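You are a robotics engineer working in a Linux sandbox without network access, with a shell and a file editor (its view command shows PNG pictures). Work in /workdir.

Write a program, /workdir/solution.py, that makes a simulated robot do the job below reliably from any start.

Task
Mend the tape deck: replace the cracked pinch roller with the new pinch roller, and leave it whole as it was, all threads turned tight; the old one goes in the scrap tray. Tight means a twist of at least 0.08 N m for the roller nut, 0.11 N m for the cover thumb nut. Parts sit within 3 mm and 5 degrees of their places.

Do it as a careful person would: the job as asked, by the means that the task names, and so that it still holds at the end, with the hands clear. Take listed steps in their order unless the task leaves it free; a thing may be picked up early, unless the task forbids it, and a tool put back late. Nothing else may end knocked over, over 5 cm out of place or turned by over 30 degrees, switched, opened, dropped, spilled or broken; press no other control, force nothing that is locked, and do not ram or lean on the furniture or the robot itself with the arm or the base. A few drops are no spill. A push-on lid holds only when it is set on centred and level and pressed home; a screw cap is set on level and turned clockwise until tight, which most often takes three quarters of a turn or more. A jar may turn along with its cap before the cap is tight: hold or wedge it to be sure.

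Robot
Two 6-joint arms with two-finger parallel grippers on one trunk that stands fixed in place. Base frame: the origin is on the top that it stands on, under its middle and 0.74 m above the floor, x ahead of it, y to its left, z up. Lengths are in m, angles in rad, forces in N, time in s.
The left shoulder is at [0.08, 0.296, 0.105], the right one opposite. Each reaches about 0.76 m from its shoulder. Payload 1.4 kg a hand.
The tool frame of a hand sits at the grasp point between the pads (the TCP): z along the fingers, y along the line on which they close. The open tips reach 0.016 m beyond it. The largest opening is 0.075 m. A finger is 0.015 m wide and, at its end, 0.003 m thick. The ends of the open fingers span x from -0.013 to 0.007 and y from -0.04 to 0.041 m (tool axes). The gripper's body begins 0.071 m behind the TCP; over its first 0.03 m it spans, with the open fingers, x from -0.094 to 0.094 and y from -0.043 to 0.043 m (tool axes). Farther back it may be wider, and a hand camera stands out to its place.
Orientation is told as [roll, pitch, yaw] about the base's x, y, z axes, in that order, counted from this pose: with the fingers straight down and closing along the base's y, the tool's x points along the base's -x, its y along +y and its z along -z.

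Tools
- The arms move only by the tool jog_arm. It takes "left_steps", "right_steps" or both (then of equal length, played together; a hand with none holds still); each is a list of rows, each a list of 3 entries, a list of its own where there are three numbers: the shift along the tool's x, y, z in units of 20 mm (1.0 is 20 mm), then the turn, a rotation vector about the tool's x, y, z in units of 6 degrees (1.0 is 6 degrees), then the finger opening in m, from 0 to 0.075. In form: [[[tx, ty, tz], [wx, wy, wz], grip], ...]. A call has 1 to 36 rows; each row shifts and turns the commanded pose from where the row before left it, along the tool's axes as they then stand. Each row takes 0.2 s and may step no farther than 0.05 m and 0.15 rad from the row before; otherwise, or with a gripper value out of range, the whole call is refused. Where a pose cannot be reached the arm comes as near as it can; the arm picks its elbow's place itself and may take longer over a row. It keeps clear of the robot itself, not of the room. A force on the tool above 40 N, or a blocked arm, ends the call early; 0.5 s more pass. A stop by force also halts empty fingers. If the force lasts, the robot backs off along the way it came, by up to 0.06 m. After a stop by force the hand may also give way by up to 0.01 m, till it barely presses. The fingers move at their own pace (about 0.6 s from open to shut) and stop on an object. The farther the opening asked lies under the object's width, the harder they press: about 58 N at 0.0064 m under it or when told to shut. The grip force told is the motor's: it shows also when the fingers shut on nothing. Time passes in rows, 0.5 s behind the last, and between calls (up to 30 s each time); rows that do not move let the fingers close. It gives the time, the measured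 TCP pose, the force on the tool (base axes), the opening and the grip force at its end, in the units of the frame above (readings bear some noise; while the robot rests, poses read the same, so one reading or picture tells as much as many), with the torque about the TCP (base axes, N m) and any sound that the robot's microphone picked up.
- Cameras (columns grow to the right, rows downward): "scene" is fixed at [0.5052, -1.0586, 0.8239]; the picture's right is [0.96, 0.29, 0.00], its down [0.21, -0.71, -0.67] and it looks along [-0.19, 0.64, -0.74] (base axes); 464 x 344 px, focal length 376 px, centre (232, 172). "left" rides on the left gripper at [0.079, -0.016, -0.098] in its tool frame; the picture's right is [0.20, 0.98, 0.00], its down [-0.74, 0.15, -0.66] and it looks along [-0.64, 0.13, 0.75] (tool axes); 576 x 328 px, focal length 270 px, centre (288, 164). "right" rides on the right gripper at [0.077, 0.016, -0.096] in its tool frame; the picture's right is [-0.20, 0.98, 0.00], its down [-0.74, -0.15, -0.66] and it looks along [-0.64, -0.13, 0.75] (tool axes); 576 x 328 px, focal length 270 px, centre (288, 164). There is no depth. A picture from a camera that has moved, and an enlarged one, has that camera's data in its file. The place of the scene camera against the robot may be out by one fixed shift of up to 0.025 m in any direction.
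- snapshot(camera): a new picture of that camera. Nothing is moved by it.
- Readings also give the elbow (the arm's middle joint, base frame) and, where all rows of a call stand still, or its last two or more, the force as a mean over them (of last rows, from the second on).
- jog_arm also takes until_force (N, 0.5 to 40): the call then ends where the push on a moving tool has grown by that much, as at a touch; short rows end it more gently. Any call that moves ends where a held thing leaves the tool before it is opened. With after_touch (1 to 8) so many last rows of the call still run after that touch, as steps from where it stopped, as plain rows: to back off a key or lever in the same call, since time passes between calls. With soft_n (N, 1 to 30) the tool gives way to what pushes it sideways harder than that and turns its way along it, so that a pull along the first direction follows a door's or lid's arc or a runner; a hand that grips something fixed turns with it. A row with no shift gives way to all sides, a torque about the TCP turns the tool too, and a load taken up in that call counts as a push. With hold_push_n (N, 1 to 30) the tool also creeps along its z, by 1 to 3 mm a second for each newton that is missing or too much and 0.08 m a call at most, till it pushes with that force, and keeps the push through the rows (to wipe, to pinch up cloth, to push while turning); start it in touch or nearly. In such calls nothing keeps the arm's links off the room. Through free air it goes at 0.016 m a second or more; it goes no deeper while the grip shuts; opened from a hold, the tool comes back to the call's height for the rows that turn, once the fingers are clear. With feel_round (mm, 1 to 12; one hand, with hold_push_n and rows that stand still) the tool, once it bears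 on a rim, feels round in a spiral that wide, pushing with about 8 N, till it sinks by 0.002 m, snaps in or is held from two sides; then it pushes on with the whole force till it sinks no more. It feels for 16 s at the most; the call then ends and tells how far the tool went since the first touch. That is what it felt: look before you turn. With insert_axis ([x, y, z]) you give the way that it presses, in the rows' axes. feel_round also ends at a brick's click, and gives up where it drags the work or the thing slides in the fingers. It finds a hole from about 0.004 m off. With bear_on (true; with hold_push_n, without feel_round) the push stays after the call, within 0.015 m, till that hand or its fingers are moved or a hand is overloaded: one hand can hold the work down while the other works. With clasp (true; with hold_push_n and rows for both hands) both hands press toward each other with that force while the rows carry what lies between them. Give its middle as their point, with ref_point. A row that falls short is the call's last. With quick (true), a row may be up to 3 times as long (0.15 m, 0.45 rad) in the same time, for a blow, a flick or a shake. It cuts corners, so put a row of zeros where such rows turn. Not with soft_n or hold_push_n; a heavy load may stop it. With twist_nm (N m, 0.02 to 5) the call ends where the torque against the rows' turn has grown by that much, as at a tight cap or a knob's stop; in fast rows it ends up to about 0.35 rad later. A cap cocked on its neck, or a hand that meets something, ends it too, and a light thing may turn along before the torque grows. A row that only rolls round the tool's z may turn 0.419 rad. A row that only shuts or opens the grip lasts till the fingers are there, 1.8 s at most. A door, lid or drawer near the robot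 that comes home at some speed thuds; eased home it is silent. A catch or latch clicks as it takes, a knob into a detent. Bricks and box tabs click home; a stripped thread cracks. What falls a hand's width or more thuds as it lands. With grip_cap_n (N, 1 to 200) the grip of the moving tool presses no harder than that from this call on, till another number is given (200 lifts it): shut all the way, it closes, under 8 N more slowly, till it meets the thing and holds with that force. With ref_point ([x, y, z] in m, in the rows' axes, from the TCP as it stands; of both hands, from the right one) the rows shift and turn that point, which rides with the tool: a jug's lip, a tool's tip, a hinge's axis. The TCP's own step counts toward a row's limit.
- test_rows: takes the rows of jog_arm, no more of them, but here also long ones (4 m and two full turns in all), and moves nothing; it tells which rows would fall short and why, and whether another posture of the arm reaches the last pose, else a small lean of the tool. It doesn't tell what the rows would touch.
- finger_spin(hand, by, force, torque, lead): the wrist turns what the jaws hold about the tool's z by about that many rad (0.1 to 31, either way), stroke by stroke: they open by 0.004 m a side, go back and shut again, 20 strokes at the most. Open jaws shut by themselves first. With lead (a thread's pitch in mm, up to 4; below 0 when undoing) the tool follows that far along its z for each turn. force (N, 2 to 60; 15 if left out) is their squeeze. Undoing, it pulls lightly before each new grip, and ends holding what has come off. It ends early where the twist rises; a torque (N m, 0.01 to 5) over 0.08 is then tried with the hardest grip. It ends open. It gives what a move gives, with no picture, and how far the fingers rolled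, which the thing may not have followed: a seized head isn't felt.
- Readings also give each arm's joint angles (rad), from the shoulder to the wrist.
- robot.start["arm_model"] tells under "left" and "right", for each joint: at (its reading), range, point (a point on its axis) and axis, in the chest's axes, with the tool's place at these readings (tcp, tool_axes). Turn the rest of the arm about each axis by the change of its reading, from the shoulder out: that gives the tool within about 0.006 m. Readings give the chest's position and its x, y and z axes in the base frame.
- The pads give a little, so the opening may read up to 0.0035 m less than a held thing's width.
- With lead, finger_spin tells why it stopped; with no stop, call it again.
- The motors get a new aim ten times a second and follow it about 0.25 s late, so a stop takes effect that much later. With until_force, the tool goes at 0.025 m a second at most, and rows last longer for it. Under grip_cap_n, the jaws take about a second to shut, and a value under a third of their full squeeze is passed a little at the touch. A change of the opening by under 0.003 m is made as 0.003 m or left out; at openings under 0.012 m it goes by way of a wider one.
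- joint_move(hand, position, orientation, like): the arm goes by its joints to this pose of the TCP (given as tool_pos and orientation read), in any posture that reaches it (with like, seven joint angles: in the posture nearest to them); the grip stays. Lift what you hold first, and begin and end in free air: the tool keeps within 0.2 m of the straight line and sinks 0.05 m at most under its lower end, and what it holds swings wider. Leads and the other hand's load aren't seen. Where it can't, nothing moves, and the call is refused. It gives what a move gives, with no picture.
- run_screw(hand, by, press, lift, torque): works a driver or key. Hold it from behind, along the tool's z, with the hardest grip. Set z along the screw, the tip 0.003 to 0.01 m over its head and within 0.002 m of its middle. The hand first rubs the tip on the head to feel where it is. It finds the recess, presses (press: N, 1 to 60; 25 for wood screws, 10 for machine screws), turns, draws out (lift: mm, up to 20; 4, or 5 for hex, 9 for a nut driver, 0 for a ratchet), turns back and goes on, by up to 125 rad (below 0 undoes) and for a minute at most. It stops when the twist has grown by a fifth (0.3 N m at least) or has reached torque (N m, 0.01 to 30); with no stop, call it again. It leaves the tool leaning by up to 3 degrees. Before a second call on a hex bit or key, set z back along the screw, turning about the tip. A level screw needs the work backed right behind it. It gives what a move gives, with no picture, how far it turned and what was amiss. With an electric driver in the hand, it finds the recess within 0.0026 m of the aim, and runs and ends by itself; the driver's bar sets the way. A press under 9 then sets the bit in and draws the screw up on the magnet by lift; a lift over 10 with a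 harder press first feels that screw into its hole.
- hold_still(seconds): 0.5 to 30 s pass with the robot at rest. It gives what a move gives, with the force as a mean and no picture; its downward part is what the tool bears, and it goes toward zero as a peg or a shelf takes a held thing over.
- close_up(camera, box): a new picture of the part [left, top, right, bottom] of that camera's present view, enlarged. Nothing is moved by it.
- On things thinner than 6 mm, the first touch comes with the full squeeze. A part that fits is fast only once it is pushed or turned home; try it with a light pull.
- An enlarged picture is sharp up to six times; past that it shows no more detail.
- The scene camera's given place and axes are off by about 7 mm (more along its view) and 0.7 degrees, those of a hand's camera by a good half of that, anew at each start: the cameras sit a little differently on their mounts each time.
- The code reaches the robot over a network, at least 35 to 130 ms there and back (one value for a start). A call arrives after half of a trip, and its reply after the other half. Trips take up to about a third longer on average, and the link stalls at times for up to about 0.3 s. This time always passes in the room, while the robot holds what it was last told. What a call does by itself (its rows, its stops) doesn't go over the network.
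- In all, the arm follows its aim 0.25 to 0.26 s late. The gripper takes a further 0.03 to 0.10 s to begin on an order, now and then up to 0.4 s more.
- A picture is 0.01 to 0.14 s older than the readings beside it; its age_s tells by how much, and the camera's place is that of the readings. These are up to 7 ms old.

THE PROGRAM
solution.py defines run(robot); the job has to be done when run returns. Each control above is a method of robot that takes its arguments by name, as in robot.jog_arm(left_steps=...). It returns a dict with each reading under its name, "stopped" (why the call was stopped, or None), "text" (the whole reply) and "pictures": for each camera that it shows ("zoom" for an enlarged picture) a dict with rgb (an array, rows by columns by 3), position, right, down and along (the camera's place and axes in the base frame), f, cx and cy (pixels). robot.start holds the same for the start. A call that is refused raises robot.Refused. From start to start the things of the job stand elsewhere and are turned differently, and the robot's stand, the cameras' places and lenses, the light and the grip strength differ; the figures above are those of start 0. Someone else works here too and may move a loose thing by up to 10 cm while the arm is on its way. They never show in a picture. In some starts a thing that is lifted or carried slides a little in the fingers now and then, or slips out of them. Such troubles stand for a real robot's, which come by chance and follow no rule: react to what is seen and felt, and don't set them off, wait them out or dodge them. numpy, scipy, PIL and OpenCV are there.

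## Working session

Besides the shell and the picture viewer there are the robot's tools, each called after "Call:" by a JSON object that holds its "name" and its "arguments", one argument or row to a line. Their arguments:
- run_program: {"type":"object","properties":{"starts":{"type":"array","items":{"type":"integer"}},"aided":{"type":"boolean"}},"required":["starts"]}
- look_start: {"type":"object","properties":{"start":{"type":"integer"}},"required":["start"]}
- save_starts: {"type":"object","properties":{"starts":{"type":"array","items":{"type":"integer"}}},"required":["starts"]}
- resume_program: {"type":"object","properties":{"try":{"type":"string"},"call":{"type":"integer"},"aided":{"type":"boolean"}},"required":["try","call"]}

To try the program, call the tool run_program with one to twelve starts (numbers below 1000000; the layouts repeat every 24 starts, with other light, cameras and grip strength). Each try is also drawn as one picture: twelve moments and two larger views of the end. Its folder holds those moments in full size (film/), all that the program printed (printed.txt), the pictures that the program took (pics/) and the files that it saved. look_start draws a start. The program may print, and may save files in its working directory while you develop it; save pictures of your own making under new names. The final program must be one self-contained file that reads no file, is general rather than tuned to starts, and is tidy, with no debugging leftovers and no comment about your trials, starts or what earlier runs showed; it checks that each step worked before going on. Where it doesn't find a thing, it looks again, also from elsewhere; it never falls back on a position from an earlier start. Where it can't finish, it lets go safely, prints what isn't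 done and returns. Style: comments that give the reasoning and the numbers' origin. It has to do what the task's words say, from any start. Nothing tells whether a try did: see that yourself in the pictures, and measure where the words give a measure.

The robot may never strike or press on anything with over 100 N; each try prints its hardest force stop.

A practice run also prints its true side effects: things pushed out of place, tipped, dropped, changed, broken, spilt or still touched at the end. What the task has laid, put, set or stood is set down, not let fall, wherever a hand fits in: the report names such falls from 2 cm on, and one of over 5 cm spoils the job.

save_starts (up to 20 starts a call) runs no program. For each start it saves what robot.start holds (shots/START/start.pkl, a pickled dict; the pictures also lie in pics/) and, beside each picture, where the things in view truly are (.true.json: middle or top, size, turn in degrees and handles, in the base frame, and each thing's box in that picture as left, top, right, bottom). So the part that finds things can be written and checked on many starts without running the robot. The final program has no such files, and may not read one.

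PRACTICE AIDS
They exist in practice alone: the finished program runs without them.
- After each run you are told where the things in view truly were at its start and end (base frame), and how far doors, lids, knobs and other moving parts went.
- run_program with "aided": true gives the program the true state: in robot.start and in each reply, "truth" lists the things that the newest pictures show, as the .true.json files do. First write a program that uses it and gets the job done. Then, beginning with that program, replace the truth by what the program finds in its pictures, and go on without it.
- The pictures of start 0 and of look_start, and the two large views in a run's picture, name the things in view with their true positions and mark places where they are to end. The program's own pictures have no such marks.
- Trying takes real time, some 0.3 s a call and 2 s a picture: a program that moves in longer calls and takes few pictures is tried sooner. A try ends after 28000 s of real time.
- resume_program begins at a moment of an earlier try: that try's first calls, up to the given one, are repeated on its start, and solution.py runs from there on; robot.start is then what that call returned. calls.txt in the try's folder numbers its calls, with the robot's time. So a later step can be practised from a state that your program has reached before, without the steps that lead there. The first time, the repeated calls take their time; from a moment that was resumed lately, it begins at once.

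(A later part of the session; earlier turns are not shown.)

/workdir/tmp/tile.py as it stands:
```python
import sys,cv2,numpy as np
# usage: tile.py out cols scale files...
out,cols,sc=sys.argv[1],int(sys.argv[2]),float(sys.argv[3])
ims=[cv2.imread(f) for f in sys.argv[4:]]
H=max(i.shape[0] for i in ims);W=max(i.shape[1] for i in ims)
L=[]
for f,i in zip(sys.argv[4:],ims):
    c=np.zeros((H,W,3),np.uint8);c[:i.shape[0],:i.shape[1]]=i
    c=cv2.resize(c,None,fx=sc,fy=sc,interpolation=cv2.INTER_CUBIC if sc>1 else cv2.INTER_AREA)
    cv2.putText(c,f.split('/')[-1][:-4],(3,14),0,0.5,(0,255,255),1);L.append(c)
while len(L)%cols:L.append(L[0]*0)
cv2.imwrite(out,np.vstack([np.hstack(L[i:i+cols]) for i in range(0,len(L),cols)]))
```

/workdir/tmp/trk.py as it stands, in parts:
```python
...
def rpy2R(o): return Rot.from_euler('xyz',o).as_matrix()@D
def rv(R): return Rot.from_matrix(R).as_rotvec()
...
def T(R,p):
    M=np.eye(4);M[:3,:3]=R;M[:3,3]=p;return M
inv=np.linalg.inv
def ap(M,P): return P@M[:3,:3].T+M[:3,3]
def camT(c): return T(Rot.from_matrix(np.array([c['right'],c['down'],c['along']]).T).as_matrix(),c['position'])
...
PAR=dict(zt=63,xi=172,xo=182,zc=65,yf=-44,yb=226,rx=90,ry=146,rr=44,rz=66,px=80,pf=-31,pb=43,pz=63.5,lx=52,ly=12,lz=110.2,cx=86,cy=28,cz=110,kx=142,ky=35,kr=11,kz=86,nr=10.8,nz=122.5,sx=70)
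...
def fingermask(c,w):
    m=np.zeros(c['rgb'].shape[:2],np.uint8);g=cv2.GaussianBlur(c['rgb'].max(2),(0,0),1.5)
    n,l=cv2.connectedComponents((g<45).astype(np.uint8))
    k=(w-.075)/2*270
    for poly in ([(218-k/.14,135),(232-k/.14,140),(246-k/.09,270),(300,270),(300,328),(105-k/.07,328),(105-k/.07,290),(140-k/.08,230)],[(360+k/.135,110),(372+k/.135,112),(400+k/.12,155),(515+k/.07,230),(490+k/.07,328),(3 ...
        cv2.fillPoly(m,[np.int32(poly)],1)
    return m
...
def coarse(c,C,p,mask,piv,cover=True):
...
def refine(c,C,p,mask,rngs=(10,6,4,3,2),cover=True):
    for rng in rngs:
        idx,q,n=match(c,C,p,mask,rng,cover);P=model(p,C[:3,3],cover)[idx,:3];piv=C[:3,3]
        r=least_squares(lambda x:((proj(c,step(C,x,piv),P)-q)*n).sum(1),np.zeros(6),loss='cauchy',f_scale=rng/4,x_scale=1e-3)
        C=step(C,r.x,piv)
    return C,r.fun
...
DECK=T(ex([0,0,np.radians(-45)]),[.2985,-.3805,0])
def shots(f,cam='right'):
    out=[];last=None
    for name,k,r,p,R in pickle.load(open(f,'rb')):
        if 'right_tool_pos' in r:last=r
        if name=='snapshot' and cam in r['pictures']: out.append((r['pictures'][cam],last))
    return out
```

Call:
{"name": "run_program", "arguments": {
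  "starts": [1,2,3,5,8,12]
}}

```text
start 1: the program ran to its end; ended at 48 s after 44 calls; force stops 0; side effects: none; picture: runs/006_start1/film.png
truly, at the start (base frame, m): new pinch roller middle [0.157, -0.18, 0.007], turned -26.0 degrees; head cover middle [0.298, -0.38, 0.09], turned -45.0 degrees; cover thumb nut middle [0.249, -0.331, 0.116], turned -45.0 degrees; cover thumb nut middle [0.348, -0.43, 0.116], turned -45.0 degrees; deck scrap top [0.493, -0.567, 0.004], turned -54.0 degrees; tape deck middle [0.361, -0.318, 0.062], turned -45.0 degrees; scrap tray middle [0.493, -0.567, 0.013], turned -54.0 degrees
truly, at the end (base frame, m): new pinch roller middle [0.157, -0.18, 0.007], turned -26.0 degrees; head cover middle [0.298, -0.38, 0.09], turned -45.0 degrees; cover thumb nut middle [0.249, -0.331, 0.116], turned -45.0 degrees; cover thumb nut middle [0.348, -0.43, 0.116], turned -45.0 degrees; deck scrap top [0.493, -0.567, 0.004], turned -54.0 degrees; tape deck middle [0.361, -0.318, 0.062], turned -45.0 degrees
 0.5 0.4] F [-1.1, -0.2, -0.9] M [0.02, 0.02, 0.03] w 0.075 0.0 {}
5 go  t 7.1 p [ 0.2555 -0.3324  0.1608] d [ 6.5 -1.4  0.8] dr [ 0.4 -0.9  0.3] F [2.2, -1.2, 1.1] M [-0.02, -0.05, 0.04] w 0.075 0.1 {}
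7 go  t 9.9 p [ 0.3483 -0.426   0.16  ] d [0.3 4.  0. ] dr [ 0.2 -0.6 -0.2] F [-1.5, 1.2, -1.3] M [-0.03, -0.04, -0.01] w 0.075 0.2 {}
9 go  t 12.6 p [ 0.3486 -0.4312  0.1605] d [ 0.6 -1.2  0.5] dr [ 0.2 -0.8 -1.1] F [0.0, 0.0, -0.4] M [0.01, -0.02, 0.02] w 0.075 0.1 {}
11 go  t 15.4 p [ 0.3487 -0.4306  0.1565] d [ 0.7 -0.6 -3.5] dr [ 0.7  1.  -1.2] F [2.7, -0.6, 0.9] M [0.05, 0.02, 0.01] w 0.075 0.1 {}
13 go  t 17.4 p [ 0.2994 -0.3808  0.1589] d [ 1.4 -0.8 -1.1] dr [0.6 0.6 0.2] F [1.3, -1.3, 1.5] M [0.02, 0.02, 0.04] w 0.075 0.0 {}
15 go  t 19.4 p [ 0.2551 -0.3313  0.1597] d [ 6.1 -0.3 -0.3] dr [ 0.6 -0.6  0.2] F [0.7, -1.3, 1.4] M [0.02, -0.03, 0.01] w 0.075 0.2 {}
17 go  t 22.2 p [ 0.2451 -0.3286  0.1576] d [-3.9  2.4 -2.4] dr [0.5 0.6 0.9] F [-1.9, 0.4, -0.7] M [0.02, 0.01, 0.03] w 0.075 0.0 {}
19 go  t 26.6 p [ 0.2914 -0.3739  0.1589] d [-6.6  6.1 -1.1] dr [0.6 0.7 1.5] F [-1.8, 1.5, -0.7] M [0.04, 0.06, 0.06] w 0.075 0.1 {}
21 go  t 29.3 p [ 0.2987 -0.2504  0.1453] d [-1.3 -0.4  5.3] dr [ 0.6 -0.5 -1. ] F [-0.4, -0.4, -0.2] M [0.02, 0.03, -0.01] w 0.075 0.0 {}
23 go  t 32.0 p [ 0.3001 -0.25    0.1258] d [0.1 0.  5.8] dr [ 0.7 -0.7 -1. ] F [0.0, -1.0, 1.6] M [-0.01, 0.05, 0.01] w 0.075 0.0 {}
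25 go  t 35.0 p [ 0.1785 -0.1216  0.1476] d [-1.5 -1.6 -2.4] dr [ 0.8  0.1 -1.2] F [-1.1, -1.1, -0.8] M [0.0, -0.02, -0.02] w 0.075 0.1 {}
26 go  t 37.2 p [ 0.1805 -0.0798  0.0861] d [0.5 0.2 6.1] dr [ 1.2 -0.  -1.2] F [0.3, 0.8, 1.4] M [0.04, 0.02, 0.0] w 0.075 0.0 {}
27 go  t 38.6 p [ 0.1805 -0.0798  0.086 ] d [0.5 0.2 6. ] dr [ 1.1 -0.  -1.1] F [-0.7, -0.5, 1.2] M [-0.01, 0.03, 0.01] w 0.075 0.0 {}
30 go  t 40.5 p [ 0.1801 -0.0797  0.0851] d [0.1 0.3 5.1] dr [ 1. -0. -1.] F [0.0, -0.7, 0.8] M [-0.03, 0.03, -0.01] w 0.06 0.1 {}
33 go  t 42.5 p [ 0.1801 -0.0799  0.0846] d [0.1 0.1 4.6] dr [ 0.9  0.1 -0.9] F [0.0, -0.1, 0.2] M [-0.01, 0.04, -0.06] w 0.045 0.0 {}
36 go  t 44.4 p [ 0.1794 -0.0796  0.0848] d [-0.6  0.4  4.8] dr [ 0.9 -0.  -0.7] F [-0.2, -0.9, 0.0] M [0.02, 0.01, 0.01] w 0.03 0.1 {}
39 go  t 46.3 p [ 0.1793 -0.0797  0.0845] d [-0.7  0.3  4.5] dr [ 0.8  0.1 -0.6] F [0.1, -0.6, 1.6] M [0.01, 0.0, -0.01] w 0.015 0.1 {}
42 go  t 48.2 p [ 0.1794 -0.0798  0.0844] d [-0.6  0.2  4.4] dr [ 0.8 -0.  -0.6] F [0.6, 0.1, 0.4] M [-0.03, -0.01, 0.01] w 0.0 43.9 {}

start 2: the program ran to its end; ended at 47 s after 44 calls; force stops 0; side effects: none; picture: runs/006_start2/film.png
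truly, at the start (base frame, m): new pinch roller middle [0.159, -0.162, 0.007], turned -79.0 degrees; head cover middle [0.298, -0.381, 0.09], turned -45.0 degrees; cover thumb nut middle [0.249, -0.331, 0.116], turned -45.0 degrees; cover thumb nut middle [0.348, -0.43, 0.117], turned -29.0 degrees; deck scrap top [0.488, -0.604, 0.004], turned -54.0 degrees; tape deck middle [0.361, -0.318, 0.062], turned -45.0 degrees; scrap tray middle [0.488, -0.604, 0.013], turned -54.0 degrees; leaflet middle [0.557, -0.086, 0.133], turned -52.0 degrees
truly, at the end (base frame, m): new pinch roller middle [0.159, -0.162, 0.007], turned -79.0 degrees; head cover middle [0.298, -0.381, 0.09], turned -45.0 degrees; cover thumb nut middle [0.249, -0.331, 0.116], turned -45.0 degrees; cover thumb nut middle [0.348, -0.43, 0.117], turned -29.0 degrees; deck scrap top [0.488, -0.604, 0.004], turned -54.0 degrees; tape deck middle [0.361, -0.318, 0.062], turned -45.0 degrees; leaflet middle [0.557, -0.086, 0.133], turned -52.0 degrees
F [-1.6, 0.4, -1.4] M [0.0, -0.04, 0.05] w 0.075 0.0 {}
5 go  t 6.9 p [ 0.2532 -0.3338  0.161 ] d [ 4.2 -2.8  1. ] dr [ 0.2 -0.6  0. ] F [1.8, -1.7, 0.9] M [0.03, -0.04, 0.04] w 0.075 0.1 {}
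7 go  t 9.6 p [ 0.3468 -0.4266  0.1607] d [-1.2  3.4  0.7] dr [-0.2 -0.6 -0.5] F [-2.4, 1.8, -0.6] M [-0.01, -0.03, 0.0] w 0.075 0.2 {}
9 go  t 12.3 p [ 0.3485 -0.4311  0.1607] d [ 0.5 -1.1  0.7] dr [-0.1 -0.8 -1.3] F [-0.4, -0.9, 0.1] M [0.0, -0.02, 0.0] w 0.075 0.1 {}
11 go  t 15.0 p [ 0.3479 -0.4317  0.1567] d [-0.1 -1.7 -3.3] dr [ 0.5  1.  -1.3] F [2.3, -1.0, 1.3] M [0.05, 0.01, -0.04] w 0.075 0.1 {}
13 go  t 16.9 p [ 0.2988 -0.3815  0.1591] d [ 0.8 -1.5 -0.9] dr [0.5 0.6 0.1] F [0.9, -0.6, 1.4] M [0.01, 0.04, 0.05] w 0.075 0.0 {}
15 go  t 18.8 p [ 0.254  -0.3313  0.1599] d [ 5.  -0.3 -0.1] dr [ 0.5 -0.3  0.1] F [1.5, -0.3, 0.9] M [0.03, 0.01, 0.01] w 0.075 0.0 {}
17 go  t 21.5 p [ 0.2455 -0.3284  0.1583] d [-3.5  2.6 -1.7] dr [0.5 0.4 1.2] F [-1.9, 0.4, -0.9] M [0.05, 0.01, 0.02] w 0.075 0.1 {}
19 go  t 25.8 p [ 0.2919 -0.3747  0.1588] d [-6.1  5.3 -1.2] dr [0.4 0.5 1.2] F [-1.5, 1.3, -1.7] M [0.02, 0.04, 0.0] w 0.075 0.1 {}
21 go  t 28.5 p [ 0.2981 -0.25    0.1455] d [-1.9  0.   5.5] dr [ 0.8 -0.8 -0.9] F [0.3, -0.9, 1.1] M [0.02, 0.03, -0.01] w 0.075 0.2 {}
23 go  t 31.2 p [ 0.3001 -0.2498  0.1259] d [0.1 0.2 5.9] dr [ 0.7 -0.7 -1. ] F [0.1, -0.2, 1.2] M [0.02, -0.01, 0.0] w 0.075 0.1 {}
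25 go  t 34.1 p [ 0.1786 -0.1218  0.1456] d [-1.4 -1.8 -4.4] dr [ 0.4  0.5 -1.4] F [-0.7, -0.7, -1.6] M [0.01, -0.01, 0.0] w 0.075 0.1 {}
26 go  t 36.3 p [ 0.1788 -0.0794  0.0851] d [-1.2  0.6  5.1] dr [ 1.  -0.  -1.1] F [0.0, -0.6, 0.7] M [-0.02, 0.03, -0.02] w 0.075 0.0 {}
27 go  t 37.7 p [ 0.1788 -0.0793  0.0848] d [-1.2  0.7  4.8] dr [ 1. -0. -1.] F [0.4, -0.1, 0.2] M [0.02, 0.04, -0.04] w 0.075 0.0 {}
30 go  t 39.5 p [ 0.1788 -0.0792  0.0846] d [-1.2  0.8  4.6] dr [ 1.  -0.  -0.9] F [0.2, 0.0, 2.1] M [-0.01, 0.04, -0.02] w 0.0601 0.0 {}
33 go  t 41.3 p [ 0.179  -0.0795  0.0846] d [-1.   0.5  4.6] dr [ 1.  -0.  -0.8] F [0.4, 0.4, 0.4] M [-0.04, 0.01, 0.0] w 0.0449 0.1 {}
36 go  t 43.1 p [ 0.1788 -0.0795  0.0845] d [-1.2  0.5  4.5] dr [ 1.   0.1 -0.7] F [-0.2, -0.3, 1.0] M [-0.03, 0.01, 0.01] w 0.03 0.1 {}
39 go  t 44.9 p [ 0.1788 -0.0795  0.0844] d [-1.2  0.5  4.4] dr [ 0.9  0.1 -0.7] F [0.3, -0.2, -0.5] M [0.02, 0.06, -0.04] w 0.015 0.0 {}
42 go  t 46.7 p [ 0.1787 -0.0796  0.0842] d [-1.3  0.4  4.2] dr [ 0.9  0.1 -0.7] F [0.8, -0.4, 1.3] M [0.01, 0.02, -0.01] w 0.0 38.6 {}

start 3: the program ran to its end; ended at 45 s after 44 calls; force stops 0; side effects: none; picture: runs/006_start3/film.png
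truly, at the start (base frame, m): new pinch roller middle [0.228, -0.086, 0.007], turned -89.0 degrees; head cover middle [0.297, -0.382, 0.09], turned -46.0 degrees; cover thumb nut middle [0.248, -0.332, 0.116], turned -46.0 degrees; cover thumb nut middle [0.346, -0.432, 0.117], turned 15.0 degrees; deck scrap top [0.586, -0.521, 0.004], turned -68.0 degrees; tape deck middle [0.36, -0.321, 0.062], turned -46.0 degrees; scrap tray middle [0.586, -0.521, 0.013], turned -68.0 degrees
truly, at the end (base frame, m): new pinch roller middle [0.228, -0.086, 0.007], turned -89.0 degrees; head cover middle [0.297, -0.382, 0.09], turned -46.0 degrees; cover thumb nut middle [0.248, -0.332, 0.116], turned -46.0 degrees; cover thumb nut middle [0.346, -0.432, 0.117], turned 15.0 degrees; deck scrap top [0.586, -0.521, 0.004], turned -68.0 degrees; tape deck middle [0.36, -0.321, 0.062], turned -46.0 degrees
M [0.05, 0.0, 0.0] w 0.0749 0.0 {}
5 go  t 6.7 p [ 0.2531 -0.3327  0.1609] d [ 4.1 -1.7  0.9] dr [ 0.4 -0.4  0.1] F [0.3, -0.5, 1.3] M [0.01, -0.05, 0.02] w 0.0749 0.1 {}
7 go  t 9.4 p [ 0.3473 -0.4266  0.1604] d [-0.7  3.4  0.4] dr [ 0.1 -0.3 -0.1] F [-2.1, 1.5, -1.7] M [0.0, -0.02, -0.04] w 0.0749 0.0 {}
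9 go  t 12.0 p [ 0.3486 -0.4308  0.1608] d [ 0.6 -0.8  0.8] dr [ 0.1 -0.5 -1. ] F [-0.3, -0.3, 1.1] M [0.0, -0.02, -0.02] w 0.0749 0.1 {}
11 go  t 14.7 p [ 0.348  -0.4307  0.1567] d [ 0.  -0.7 -3.3] dr [ 0.5  0.8 -1. ] F [0.9, -1.4, 1.6] M [0.02, 0.04, -0.01] w 0.0749 0.1 {}
13 go  t 16.5 p [ 0.2989 -0.3801  0.159 ] d [ 0.9 -0.1 -1. ] dr [0.5 0.6 0.1] F [0.9, 0.1, 1.1] M [-0.01, 0.04, 0.02] w 0.0749 0.1 {}
15 go  t 18.3 p [ 0.2533 -0.331   0.16  ] d [4.3 0.  0. ] dr [ 0.4 -0.4  0.2] F [1.0, -0.8, 1.3] M [0.02, 0.0, 0.01] w 0.0749 0.1 {}
17 go  t 20.9 p [ 0.2448 -0.329   0.1585] d [-4.2  2.  -1.5] dr [0.4 0.5 1.1] F [-1.1, 1.3, -0.8] M [0.02, -0.01, 0.02] w 0.0749 0.1 {}
19 go  t 25.2 p [ 0.2925 -0.3752  0.1584] d [-5.5  4.8 -1.6] dr [0.4 0.6 1.1] F [-1.2, 1.2, -1.3] M [0.01, -0.02, 0.01] w 0.0749 0.1 {}
21 go  t 27.8 p [ 0.2992 -0.2502  0.1461] d [-0.8 -0.2  6.1] dr [ 0.6 -0.7 -0.7] F [0.0, -1.4, 0.8] M [0.03, 0.03, -0.05] w 0.0749 0.1 {}
23 go  t 30.4 p [ 0.2999 -0.2497  0.1253] d [-0.1  0.3  5.3] dr [ 0.5 -0.7 -0.6] F [-0.1, -0.7, 2.4] M [0.02, 0.03, -0.03] w 0.0749 0.1 {}
25 go  t 33.3 p [ 0.1781 -0.1206  0.1476] d [-1.9 -0.6 -2.4] dr [ 0.6  0.3 -1. ] F [0.0, -1.6, -1.6] M [0.02, -0.04, 0.01] w 0.0749 0.0 {}
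26 go  t 35.5 p [ 0.1786 -0.0798  0.0845] d [-1.4  0.2  4.5] dr [ 0.7  0.2 -0.9] F [1.2, -0.5, 0.6] M [-0.01, 0.02, -0.03] w 0.0749 0.1 {}
27 go  t 36.8 p [ 0.1787 -0.0798  0.0844] d [-1.3  0.2  4.4] dr [ 0.7  0.2 -0.8] F [0.1, 0.0, 1.0] M [0.0, 0.03, -0.04] w 0.0749 0.2 {}
30 go  t 38.5 p [ 0.1791 -0.079   0.0838] d [-0.9  1.   3.8] dr [ 0.9  0.1 -0.6] F [-0.5, 0.5, 0.6] M [0.0, 0.02, -0.04] w 0.0601 0.1 {}
33 go  t 40.2 p [ 0.1791 -0.0792  0.0838] d [-0.9  0.8  3.8] dr [ 0.8  0.1 -0.6] F [1.0, 0.7, -0.2] M [-0.01, 0.02, -0.04] w 0.0449 0.0 {}
36 go  t 41.9 p [ 0.1791 -0.0794  0.0837] d [-0.9  0.6  3.7] dr [ 0.8  0.1 -0.6] F [-0.3, -0.3, -0.2] M [0.01, 0.02, -0.01] w 0.03 0.0 {}
39 go  t 43.6 p [ 0.179  -0.0793  0.0835] d [-1.   0.7  3.5] dr [ 0.8  0.1 -0.6] F [1.1, 0.2, 0.8] M [-0.02, 0.01, -0.01] w 0.0148 0.1 {}
42 go  t 45.3 p [ 0.1791 -0.0795  0.0834] d [-0.9  0.5  3.4] dr [ 0.7 -0.  -0.5] F [0.1, 0.9, 1.9] M [0.04, -0.01, 0.0] w 0.0 44.7 {}

start 5: the program ran to its end; ended at 45 s after 44 calls; force stops 0; side effects: none; picture: runs/006_start5/film.png
truly, at the start (base frame, m): new pinch roller middle [0.121, -0.14, 0.007], turned 118.0 degrees; head cover middle [0.298, -0.381, 0.09], turned -45.0 degrees; cover thumb nut middle [0.249, -0.332, 0.116], turned -45.0 degrees; cover thumb nut middle [0.347, -0.431, 0.117], turned 17.0 degrees; deck scrap top [0.616, -0.512, 0.004], turned -69.0 degrees; tape deck middle [0.36, -0.319, 0.062], turned -45.0 degrees; leaflet middle [0.556, -0.095, 0.133], turned -43.0 degrees
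truly, at the end (base frame, m): new pinch roller middle [0.121, -0.14, 0.007], turned 118.0 degrees; head cover middle [0.298, -0.381, 0.09], turned -45.0 degrees; cover thumb nut middle [0.249, -0.332, 0.116], turned -45.0 degrees; cover thumb nut middle [0.347, -0.431, 0.117], turned 17.0 degrees; deck scrap top [0.616, -0.512, 0.004], turned -69.0 degrees; tape deck middle [0.36, -0.319, 0.062], turned -45.0 degrees; leaflet middle [0.556, -0.095, 0.133], turned -43.0 degrees
-1.8] M [0.02, 0.03, 0.04] w 0.0751 0.0 {}
5 go  t 6.7 p [ 0.2562 -0.3348  0.1604] d [ 7.2 -3.8  0.4] dr [ 0.2 -0.5  0.1] F [1.4, -1.1, 1.4] M [0.01, -0.02, 0.04] w 0.0751 0.1 {}
7 go  t 9.3 p [ 0.3477 -0.4262  0.1625] d [-0.3  3.8  2.5] dr [ 0.  -0.4 -0.4] F [-2.5, 1.9, -2.0] M [0.04, -0.05, 0.0] w 0.0751 0.1 {}
9 go  t 11.9 p [ 0.3483 -0.4315  0.1609] d [ 0.3 -1.5  0.9] dr [ 0.2 -0.2 -1. ] F [1.7, -0.3, 0.7] M [-0.03, 0.02, -0.03] w 0.0751 0.1 {}
11 go  t 14.5 p [ 0.349  -0.432   0.1572] d [ 1.  -2.  -2.8] dr [ 0.5  0.8 -1.1] F [2.4, -1.0, 1.7] M [-0.02, 0.03, -0.04] w 0.0751 0.0 {}
13 go  t 16.3 p [ 0.3013 -0.3816  0.1607] d [ 3.3 -1.6  0.7] dr [0.4 0.2 0.2] F [1.0, -0.5, 1.4] M [-0.03, 0.01, 0.02] w 0.0751 0.0 {}
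15 go  t 18.1 p [ 0.2573 -0.3315  0.1603] d [ 8.3 -0.5  0.3] dr [ 0.5 -0.6  0.2] F [0.9, -0.4, 1.2] M [0.0, -0.01, 0.02] w 0.0751 0.2 {}
17 go  t 20.7 p [ 0.2448 -0.3296  0.1573] d [-4.2  1.4 -2.7] dr [0.4 0.6 1. ] F [-0.8, -0.3, -1.5] M [-0.02, 0.01, 0.01] w 0.0751 0.0 {}
19 go  t 24.9 p [ 0.2926 -0.3746  0.1588] d [-5.4  5.4 -1.2] dr [0.5 0.7 1.2] F [-2.0, 1.1, -0.3] M [0.03, -0.01, 0.02] w 0.0751 0.1 {}
21 go  t 27.6 p [ 0.2987 -0.2494  0.1439] d [-1.3  0.6  3.9] dr [ 0.6  0.1 -0.7] F [-0.9, -1.1, -0.5] M [0.05, -0.03, 0.0] w 0.0751 0.0 {}
23 go  t 30.1 p [ 0.3005 -0.2504  0.127 ] d [ 0.5 -0.4  7. ] dr [ 0.8 -0.7 -1.2] F [0.9, -0.7, 1.1] M [-0.01, 0.0, -0.05] w 0.0751 0.1 {}
25 go  t 33.0 p [ 0.1776 -0.1207  0.1481] d [-2.4 -0.7 -1.9] dr [ 0.6  0.2 -1.3] F [-1.1, -0.7, -1.0] M [0.04, 0.02, 0.01] w 0.0751 0.0 {}
26 go  t 35.1 p [ 0.1803 -0.0791  0.0839] d [0.3 0.9 3.9] dr [ 1.2 -0.1 -0.8] F [0.8, -0.4, -0.3] M [0.03, 0.01, -0.04] w 0.0751 0.0 {}
27 go  t 36.5 p [ 0.1804 -0.079   0.0837] d [0.4 1.  3.7] dr [ 1.2 -0.1 -0.7] F [-0.1, -0.4, 0.5] M [-0.01, 0.05, -0.06] w 0.0751 0.1 {}
30 go  t 38.1 p [ 0.1805 -0.0793  0.0827] d [0.5 0.7 2.7] dr [ 1.  -0.  -0.5] F [0.0, -0.3, 0.2] M [0.01, 0.03, 0.02] w 0.0599 0.1 {}
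33 go  t 39.8 p [ 0.1804 -0.0793  0.0826] d [0.4 0.7 2.6] dr [ 0.9 -0.  -0.5] F [-0.1, -0.2, 0.6] M [-0.05, 0.05, -0.02] w 0.045 0.1 {}
36 go  t 41.5 p [ 0.1803 -0.0794  0.0825] d [0.3 0.6 2.5] dr [ 0.9 -0.  -0.4] F [0.3, -0.8, 0.0] M [0.0, 0.01, -0.01] w 0.0301 0.0 {}
39 go  t 43.1 p [ 0.1803 -0.0794  0.0824] d [0.3 0.6 2.4] dr [ 0.9 -0.  -0.4] F [-0.3, -0.6, 0.3] M [-0.01, -0.01, 0.01] w 0.0149 0.0 {}
42 go  t 45.0 p [ 0.1802 -0.0794  0.0822] d [0.2 0.6 2.2] dr [ 0.9 -0.  -0.4] F [-0.6, -0.2, 0.4] M [-0.02, 0.04, 0.0] w 0.0 39.6 {}

start 8: the program ran to its end; ended at 49 s after 44 calls; force stops 0; side effects: none; picture: runs/006_start8/film.png
truly, at the start (base frame, m): new pinch roller middle [0.129, -0.156, 0.007], turned -18.0 degrees; head cover middle [0.298, -0.38, 0.089], turned -45.0 degrees; cover thumb nut middle [0.249, -0.331, 0.116], turned -45.0 degrees; cover thumb nut middle [0.348, -0.43, 0.116], turned -75.0 degrees; deck scrap top [0.465, -0.633, 0.004], turned -22.0 degrees; tape deck middle [0.361, -0.318, 0.062], turned -45.0 degrees; scrap tray middle [0.465, -0.633, 0.013], turned -22.0 degrees
truly, at the end (base frame, m): new pinch roller middle [0.129, -0.156, 0.007], turned -18.0 degrees; head cover middle [0.298, -0.38, 0.089], turned -45.0 degrees; cover thumb nut middle [0.249, -0.331, 0.116], turned -45.0 degrees; cover thumb nut middle [0.348, -0.43, 0.116], turned -75.0 degrees; deck scrap top [0.465, -0.633, 0.004], turned -22.0 degrees; tape deck middle [0.361, -0.318, 0.062], turned -45.0 degrees; leaflet middle [0.587, -0.147, 0.133], turned -40.0 degrees
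0.7, -0.7] M [0.01, -0.04, 0.05] w 0.0752 0.1 {}
5 go  t 7.1 p [ 0.2538 -0.3328  0.1614] d [ 4.8 -1.8  1.4] dr [ 0.4 -0.3  0.1] F [1.6, 0.1, 0.3] M [0.03, 0.02, 0.02] w 0.0752 0.2 {}
7 go  t 9.8 p [ 0.3484 -0.4264  0.1609] d [0.4 3.6 0.9] dr [ 0.1 -0.6 -0.4] F [-1.9, 1.3, -0.7] M [-0.02, -0.01, -0.03] w 0.0752 0.0 {}
9 go  t 12.8 p [ 0.3492 -0.431   0.1613] d [ 1.2 -1.   1.3] dr [ 0.1 -0.7 -1.1] F [0.3, -0.7, 1.4] M [0.02, -0.02, -0.02] w 0.0752 0.1 {}
11 go  t 15.6 p [ 0.3482 -0.4302  0.1569] d [ 0.2 -0.2 -3.1] dr [ 0.7  0.8 -1. ] F [2.4, -0.3, 0.9] M [-0.02, 0.0, -0.02] w 0.0752 0.0 {}
13 go  t 17.6 p [ 0.2985 -0.3805  0.1599] d [ 0.5 -0.5 -0.1] dr [0.6 0.6 0.2] F [0.7, -0.2, 0.9] M [0.04, 0.02, 0.01] w 0.0752 0.1 {}
15 go  t 19.5 p [ 0.2532 -0.3313  0.1599] d [ 4.2 -0.3 -0.1] dr [ 0.6 -0.4  0.2] F [1.0, -1.1, 1.7] M [-0.03, -0.01, 0.0] w 0.0752 0.0 {}
17 go  t 22.3 p [ 0.2459 -0.3289  0.1585] d [-3.1  2.1 -1.5] dr [0.4 0.4 1.1] F [-2.4, 0.4, -1.6] M [0.02, -0.01, 0.03] w 0.0752 0.1 {}
19 go  t 26.7 p [ 0.2928 -0.3753  0.1594] d [-5.2  4.7 -0.6] dr [0.4 0.6 1.2] F [-1.2, 0.8, -0.6] M [0.02, 0.03, 0.04] w 0.0752 0.0 {}
21 go  t 29.6 p [ 0.3006 -0.2491  0.1465] d [0.6 0.9 6.5] dr [ 0.7 -0.8 -0.8] F [1.3, 0.0, 0.9] M [0.0, 0.0, -0.01] w 0.0752 0.0 {}
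23 go  t 32.4 p [ 0.3    -0.2498  0.1262] d [0.  0.2 6.2] dr [ 0.7 -0.9 -1. ] F [0.9, 0.0, 0.4] M [0.0, -0.02, -0.05] w 0.0752 0.1 {}
25 go  t 35.3 p [ 0.1776 -0.122   0.1461] d [-2.4 -2.  -3.9] dr [ 0.2  0.7 -1.2] F [0.3, -1.3, -1.3] M [0.03, -0.06, -0.04] w 0.0752 0.1 {}
26 go  t 37.6 p [ 0.178  -0.0798  0.0856] d [-2.   0.2  5.6] dr [ 0.9  0.2 -1. ] F [0.6, 0.1, 0.3] M [-0.01, 0.03, -0.03] w 0.0752 0.0 {}
27 go  t 39.0 p [ 0.178  -0.0798  0.0855] d [-2.   0.2  5.5] dr [ 0.9  0.2 -1. ] F [0.1, 0.2, 0.9] M [-0.05, 0.03, -0.02] w 0.0752 0.1 {}
30 go  t 40.9 p [ 0.1778 -0.0798  0.0854] d [-2.2  0.2  5.4] dr [ 0.9  0.2 -0.8] F [0.7, -1.1, 0.5] M [0.01, 0.01, -0.03] w 0.06 0.1 {}
33 go  t 42.8 p [ 0.1778 -0.0796  0.0847] d [-2.2  0.4  4.7] dr [ 0.8  0.2 -0.6] F [0.5, -0.7, 1.0] M [0.0, 0.0, -0.03] w 0.0448 0.1 {}
36 go  t 44.7 p [ 0.178  -0.0791  0.0844] d [-2.   0.9  4.4] dr [ 1.   0.2 -0.6] F [-1.0, 0.2, 1.7] M [-0.03, 0.0, -0.05] w 0.03 0.0 {}
39 go  t 46.6 p [ 0.178  -0.0793  0.0843] d [-2.   0.7  4.3] dr [ 0.9  0.2 -0.6] F [0.0, -0.3, 0.7] M [0.0, 0.01, 0.03] w 0.0152 0.0 {}
42 go  t 48.5 p [ 0.1779 -0.0794  0.0842] d [-2.1  0.6  4.2] dr [ 0.9  0.2 -0.6] F [-0.8, -0.1, 0.5] M [0.0, 0.01, -0.03] w 0.0 44.0 {}

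start 12: the program ran to its end; ended at 47 s after 43 calls; force stops 0; side effects: none; picture: runs/006_start12/film.png
truly, at the start (base frame, m): new pinch roller middle [0.211, -0.079, 0.007], turned 97.0 degrees; head cover middle [0.298, -0.38, 0.09], turned -45.0 degrees; cover thumb nut middle [0.249, -0.331, 0.116], turned -45.0 degrees; cover thumb nut middle [0.348, -0.43, 0.116], turned -45.0 degrees; deck scrap top [0.606, -0.496, 0.004], turned -71.0 degrees; tape deck middle [0.361, -0.318, 0.062], turned -45.0 degrees; leaflet middle [0.546, -0.067, 0.133], turned -41.0 degrees; scrap tray middle [0.606, -0.496, 0.013], turned -71.0 degrees
truly, at the end (base frame, m): new pinch roller middle [0.211, -0.079, 0.007], turned 97.0 degrees; head cover middle [0.298, -0.38, 0.09], turned -45.0 degrees; cover thumb nut middle [0.249, -0.331, 0.116], turned -45.0 degrees; cover thumb nut middle [0.348, -0.43, 0.116], turned -45.0 degrees; deck scrap top [0.606, -0.496, 0.004], turned -71.0 degrees; tape deck middle [0.361, -0.318, 0.062], turned -45.0 degrees; leaflet middle [0.546, -0.067, 0.133], turned -41.0 degrees
9 0.1 {}
4 go  t 5.8 p [ 0.2524 -0.3346  0.1474] d [  3.4  -3.6 -12.6] dr [ 0.  -0.8  0.2] F [1.3, -0.2, 1.7] M [0.01, 0.0, 0.01] w 0.0749 0.1 {}
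6 go  t 8.5 p [ 0.3456 -0.4276  0.1491] d [ -2.4   2.4 -10.9] dr [-0.2 -0.6 -0.4] F [-2.3, 1.9, -2.1] M [0.01, 0.0, -0.03] w 0.0749 0.0 {}
8 go  t 11.2 p [ 0.3479 -0.4322  0.1485] d [ -0.1  -2.2 -11.5] dr [-0.  -0.5 -1.1] F [-0.8, 0.0, -0.6] M [-0.06, -0.02, 0.0] w 0.0749 0.1 {}
10 go  t 14.0 p [ 0.3461 -0.4313  0.1461] d [ -1.9  -1.3 -13.9] dr [ 0.5  0.7 -1.1] F [2.0, -0.5, 0.6] M [-0.01, 0.03, -0.05] w 0.0749 0.0 {}
12 go  t 15.9 p [ 0.2973 -0.381   0.1478] d [ -0.7  -1.  -12.2] dr [0.3 0.3 0.3] F [1.2, -0.7, 1.2] M [-0.02, 0.04, 0.0] w 0.0749 0.1 {}
14 go  t 17.8 p [ 0.2531 -0.3319  0.1494] d [  4.1  -0.9 -10.6] dr [ 0.4 -1.1  0.4] F [1.4, -1.1, 1.5] M [-0.03, -0.02, 0.02] w 0.0749 0.1 {}
16 go  t 20.6 p [ 0.2421 -0.3292  0.1462] d [ -6.9   1.8 -13.8] dr [0.5 0.7 1. ] F [-0.2, 0.2, -0.8] M [0.01, 0.02, -0.01] w 0.0749 0.2 {}
18 go  t 24.9 p [ 0.2909 -0.374   0.1472] d [ -7.1   6.  -12.8] dr [0.5 0.7 1.2] F [-1.7, 0.2, -1.7] M [0.04, 0.04, 0.04] w 0.0749 0.0 {}
20 go  t 27.6 p [ 0.2964 -0.2494  0.1323] d [-3.6  0.6 -7.7] dr [ 0.3 -0.1 -1. ] F [-1.1, -0.4, 0.9] M [0.03, 0.0, 0.01] w 0.0749 0.1 {}
22 go  t 30.4 p [ 0.2993 -0.2498  0.1151] d [-0.7  0.2 -4.9] dr [ 0.5 -0.8 -0.9] F [0.3, -0.7, 1.2] M [-0.01, 0.02, -0.01] w 0.0749 0.1 {}
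24 go  t 33.5 p [ 0.1755 -0.1212  0.1354] d [ -4.5  -1.2 -14.6] dr [ 0.5  0.2 -1.1] F [-1.2, -2.1, -2.0] M [0.06, 0.0, -0.01] w 0.0749 0.0 {}
25 go  t 35.7 p [ 0.1782 -0.0784  0.0744] d [-1.8  1.6 -5.6] dr [ 1.1 -0.1 -1.2] F [-0.3, -0.7, 0.5] M [-0.02, 0.04, -0.01] w 0.0749 0.0 {}
26 go  t 37.1 p [ 0.1782 -0.0784  0.0742] d [-1.8  1.6 -5.8] dr [ 1.1 -0.1 -1.1] F [0.1, 0.4, 1.0] M [0.0, 0.01, -0.07] w 0.0749 0.0 {}
29 go  t 39.1 p [ 0.1781 -0.0785  0.0741] d [-1.9  1.5 -5.9] dr [ 1.  -0.3 -1. ] F [-0.3, 0.3, 0.7] M [0.02, 0.04, 0.0] w 0.0601 0.1 {}
32 go  t 41.0 p [ 0.1784 -0.0784  0.0736] d [-1.6  1.6 -6.4] dr [ 1.  -0.2 -0.9] F [0.5, 0.0, 0.9] M [-0.02, 0.03, -0.01] w 0.045 0.1 {}
35 go  t 42.8 p [ 0.1786 -0.0782  0.0733] d [-1.4  1.8 -6.7] dr [ 1.1 -0.2 -0.7] F [-0.6, 0.5, 0.7] M [0.01, 0.04, -0.03] w 0.0299 0.1 {}
38 go  t 44.7 p [ 0.1785 -0.0784  0.0728] d [-1.5  1.6 -7.2] dr [ 0.8 -0.2 -0.8] F [0.1, -0.7, 0.7] M [0.01, -0.01, 0.02] w 0.0151 0.2 {}
41 go  t 46.5 p [ 0.1785 -0.0784  0.0726] d [-1.5  1.6 -7.4] dr [ 0.8 -0.2 -0.6] F [0.2, 0.1, 0.4] M [0.01, 0.01, 0.0] w 0.0 39.4 {}
```

```bash
cd /workdir
sed -i "s/^PAR=.*/PAR={'zt': 68.58, 'xi': 169.14, 'xo': 181.4, 'zc': 69.85, 'yf': -46.58, 'yb': 221.68, 'rx': 88.0, 'ry': 137.95, 'rr': 43.56, 'rz': 73.5, 'px': 78.22, 'pf': -36.2, 'pb': 36.87, 'pz': 68.73, 'lx': 52.13, 'ly': 12.19, 'lz': 111.09, 'cx': 85.98, 'cy': 27.99, 'cz': 110, 'kx': 139.87, 'ky': 29.94, 'kr': 11.02, 'kz': 85.74, 'nr': 11.13, 'nz': 123.42, 'sx': 70}/" tmp/trk.py
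cat > tmp/ba2.py <<'E'
from trk import *
out={}
for s in (1,2,3,5,8,12):
    S=shots(f'runs/006_start{s}/log.pkl')[:11];p=PAR;out[s]=[]
    for j,(c,r) in enumerate(S):
        C=inv(DECK)@camT(c);m=fingermask(c,r['right_width']);piv=ap(inv(DECK),np.array(r['right_tool_pos']))
        C=coarse(c,C,p,m,piv);C,f=refine(c,C,p,m)
        H=T(rpy2R(r['right_orientation']),r['right_tool_pos']);Ht=DECK@C@inv(camT(c))@H
        if j in(0,2,4,8,10) or np.median(abs(f))>.2:print(s,j,len(f),np.median(abs(f)).round(2),'dp',((Ht[:3,3]-H[:3,3])*1e3).round(1),'dr',np.degrees(rv(Ht[:3,:3]@H[:3,:3].T)).round(1))
        out[s].append((C,f))
pickle.dump(out,open('tmp/poses.pkl','wb'))
E
python3 tmp/ba2.py; ls runs/006_start1/pics | tail -24 | grep png | tr '\n' ' '; python3 tmp/tile.py tmp/a.png 3 1.1 $(ls runs/006_start1/pics/*.png | tail -12 | sed -n '1p;2p;7p;8p;11p;12p')  $(ls runs/006_start{2,3,5}/pics/*.png | grep 032_)
```

```text
1 0 260 0.12 dp [-4.9 -0.7  1.7] dr [ 0.1 -4.   5.1]
1 2 216 0.09 dp [-4.4 -0.6  1.8] dr [-0.1 -3.9  5.3]
1 4 307 0.1 dp [ 0.1 -4.4  1.5] dr [ 0.7 -4.   4.9]
1 8 218 0.1 dp [-3.4  2.9  3.9] dr [ 0.2 -3.7  5.4]
1 10 241 0.1 dp [-4.1  3.1  1.9] dr [ 1.5 -3.2  4.9]
2 0 259 0.08 dp [-2.9 -0.3 -3.2] dr [-2.   2.5  0.8]
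2 2 196 0.06 dp [-1.2  3.2 -3.4] dr [-1.8  2.6  0.9]
2 4 298 0.08 dp [-1.9  0.4 -0.6] dr [-2.6  2.6  0.7]
2 8 181 0.08 dp [-3.3  1.9 -4.9] dr [-1.7  2.7  1.1]
2 10 258 0.1 dp [ 0.6 -4.  -1.4] dr [-3.6  0.8  0.5]
3 0 279 0.08 dp [2.2 3.1 1. ] dr [-0.  -0.9 -1.7]
3 2 202 0.09 dp [4.1 5.1 1.3] dr [-0.1 -1.  -1.6]
3 4 301 0.09 dp [-1.5  2.3  0.6] dr [ 0.3 -0.9 -2. ]
3 8 197 0.08 dp [4.2 2.9 1.8] dr [-0.1 -0.6 -1.4]
3 10 261 0.15 dp [-1.5  4.4  1.3] dr [-0. -1. -2.]
5 0 276 0.09 dp [  2.2 -10.2  -9.6] dr [-2.5 -3.6  1. ]
5 2 181 0.07 dp [ 3.1 -9.3 -8.9] dr [-2.7 -3.4  1.2]
5 4 269 0.09 dp [ 3.  -0.8 -6.1] dr [-1.8 -3.1  0.9]
5 8 185 0.09 dp [ -2.  -12.3  -8.7] dr [-3.2 -3.1  1.3]
5 10 225 0.1 dp [ 6.5  1.5 -7.3] dr [-0.7 -4.7  0.7]
8 0 267 0.07 dp [ 7.1 -3.7 -1. ] dr [ 2.8 -1.9 -1.2]
8 2 203 0.07 dp [ 8.3 -3.5 -0.7] dr [ 2.8 -2.1 -0.9]
8 4 294 0.09 dp [ 5.   6.8 -2.9] dr [ 3.4 -1.1 -1.3]
8 8 205 0.09 dp [ 2.7 -5.9  0.2] dr [ 2.4 -1.8 -0.9]
8 10 199 0.1 dp [ 6.3  1.9 -1. ] dr [ 2.6 -0.1 -1.3]
12 0 242 0.14 dp [ 6.  -9.6 -6.3] dr [-1.1 -5.9  0.5]
12 2 181 0.07 dp [  5.4 -11.3  -6.1] dr [-1.6 -5.8  0.4]
12 4 265 0.1 dp [ 2.8 -0.7 -5.7] dr [-0.6 -5.4  0. ]
12 8 187 0.08 dp [  1.9 -14.5  -4.5] dr [-1.9 -5.9  0.5]
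12 10 148 0.16 dp [ 7.7  7.3 -6.6] dr [ 1.5 -5.3  0.1]
034_right.png 035_zoom.png 037_right.png 038_zoom.png 041_right.png 042_zoom.png 044_right.png 045_zoom.png 047_right.png 048_zoom.png 051_right.png 052_zoom.png 
```

View /workdir/tmp/a.png

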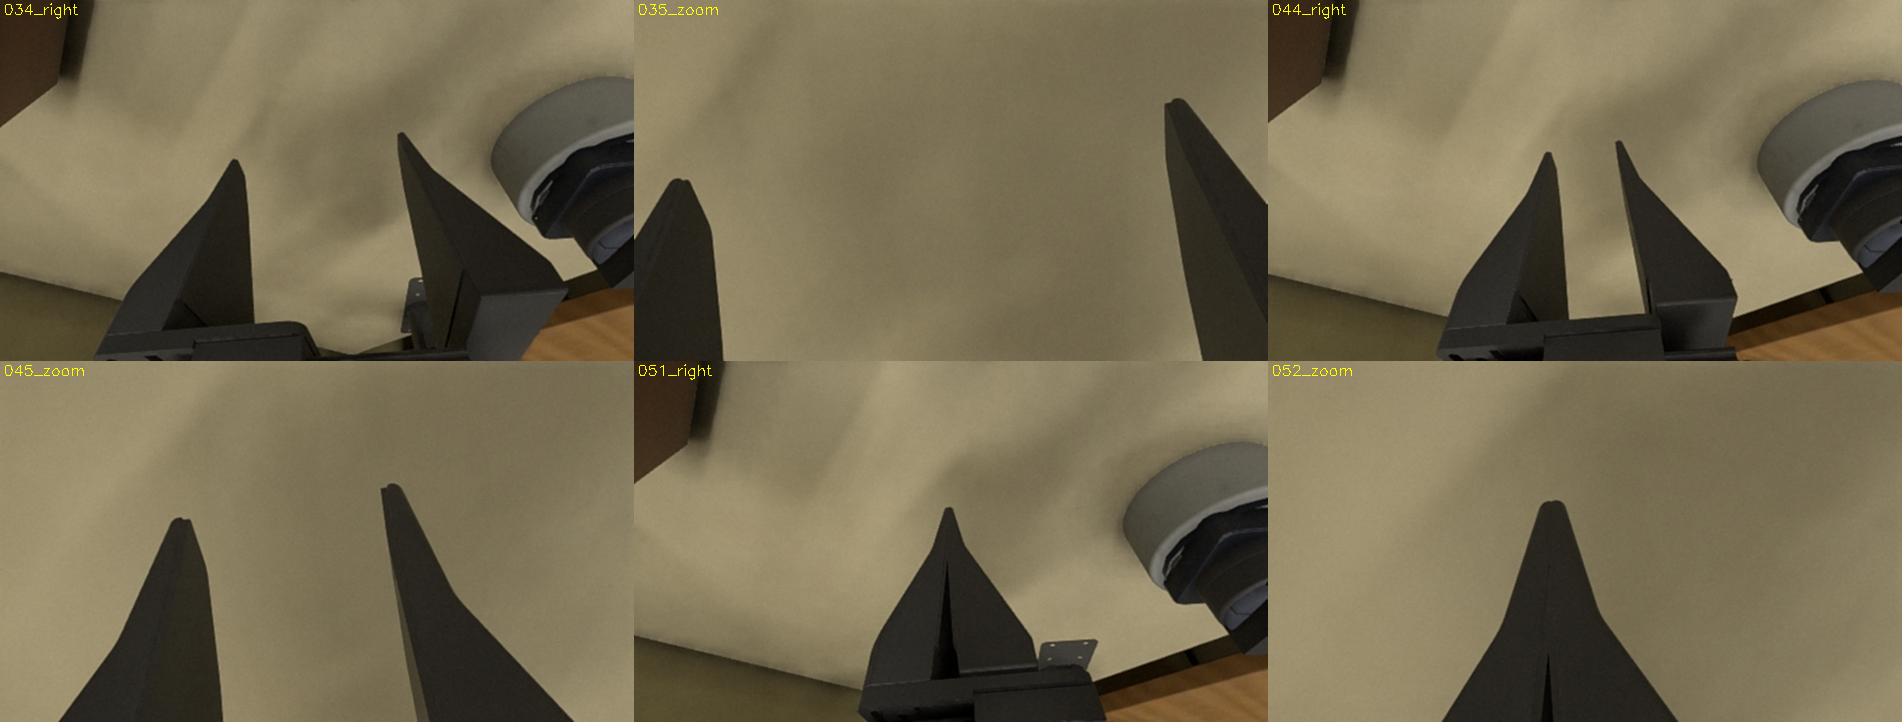

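```bash
cd /workdir; cat > tmp/fing.py <<'E'
from trk import *
import sys
# silhouette corner extraction by polygon approx
for s in (1,3):
  L=pickle.load(open(f'runs/006_start{s}/log.pkl','rb'));last=None;pts=[]
  for name,k,r,p,R in L[-18:]:
    if 'right_tool_pos' in r:last=r
    if name=='snapshot':
        c=r['pictures']['right'];g=cv2.GaussianBlur(c['rgb'].astype('f4').mean(2),(0,0),.6);g=cv2.resize(g,None,fx=4,fy=4,interpolation=cv2.INTER_CUBIC)
        m=(g<(np.median(g[:400,800:1600])+40)/2).astype('u1');m[:400]=0;m[1060:]=0;m[:,1790:]=0;m[:,:400]=0
        cs,_=cv2.findContours(m,cv2.RETR_EXTERNAL,cv2.CHAIN_APPROX_NONE)
        print(s,last['right_width'])
        for q in cs:
            if cv2.contourArea(q)>20000: print('   ',(cv2.approxPolyDP(q,2.5,True)[:,0]/4).round(1).tolist())
E
python3 tmp/fing.py | head -12; python3 - <<'E'
import cv2,numpy as np
a=cv2.imread('/workdir/runs/006_start3/pics/'+sorted(f for f in __import__('os').listdir('/workdir/runs/006_start3/pics') if f.endswith('right.png'))[-6])
a=np.clip((a/255.)**.55*300,0,255).astype('u1')[90:328,90:540]
cv2.imwrite('/workdir/tmp/a.png',cv2.resize(a,None,fx=3.5,fy=3.5,interpolation=cv2.INTER_CUBIC))
E
```

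```text
1 0.075
    [[216.0, 145.5], [212.0, 144.5], [210.2, 146.0], [187.5, 183.0], [123.5, 254.8], [116.2, 264.8], [229.8, 264.8], [226.2, 197.2], [222.2, 159.0]]
    [[362.5, 120.8], [361.0, 122.2], [361.2, 136.8], [365.0, 161.8], [383.8, 251.5], [382.5, 252.5], [376.8, 252.8], [372.8, 254.8], [370.5, 264.8], [447.2, 264.8], [447.2, 196.2], [394.8, 155.0], [368.5, 121.8], [365.2, 119.8]]
1 0.06
    [[229.8, 143.5], [225.2, 142.5], [223.8, 143.8], [205.5, 177.2], [201.5, 183.0], [143.2, 251.8], [134.0, 264.8], [243.5, 264.8], [239.2, 191.5], [236.2, 162.0], [235.0, 155.8]]
    [[346.5, 123.5], [345.8, 124.5], [346.0, 135.8], [351.0, 169.2], [368.5, 252.5], [370.2, 264.8], [447.2, 264.8], [447.2, 219.5], [377.5, 159.2], [370.2, 150.5], [352.5, 123.8], [350.5, 122.2]]
1 0.045
    [[242.8, 140.8], [239.8, 140.2], [237.5, 141.8], [218.0, 180.0], [163.2, 248.8], [152.8, 264.8], [257.5, 264.8], [253.2, 197.8], [249.5, 160.5], [248.2, 153.8]]
    [[331.0, 126.2], [330.5, 128.8], [337.2, 177.0], [354.8, 264.8], [447.2, 264.8], [447.2, 249.2], [443.2, 242.5], [357.5, 160.2], [337.2, 126.5], [334.5, 124.8]]
1 0.03
    [[257.0, 138.5], [253.8, 138.0], [251.5, 139.8], [234.5, 177.2], [180.8, 249.5], [172.0, 264.8], [271.5, 264.8], [265.2, 178.5], [262.2, 153.5]]
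    [[315.8, 128.8], [317.0, 143.2], [324.0, 187.5], [332.5, 226.2], [339.2, 264.8], [425.0, 264.8], [422.2, 258.8], [421.5, 254.2], [416.0, 244.5], [341.2, 165.0], [337.5, 160.2], [322.2, 129.2], [319.2, 127.2]]
```

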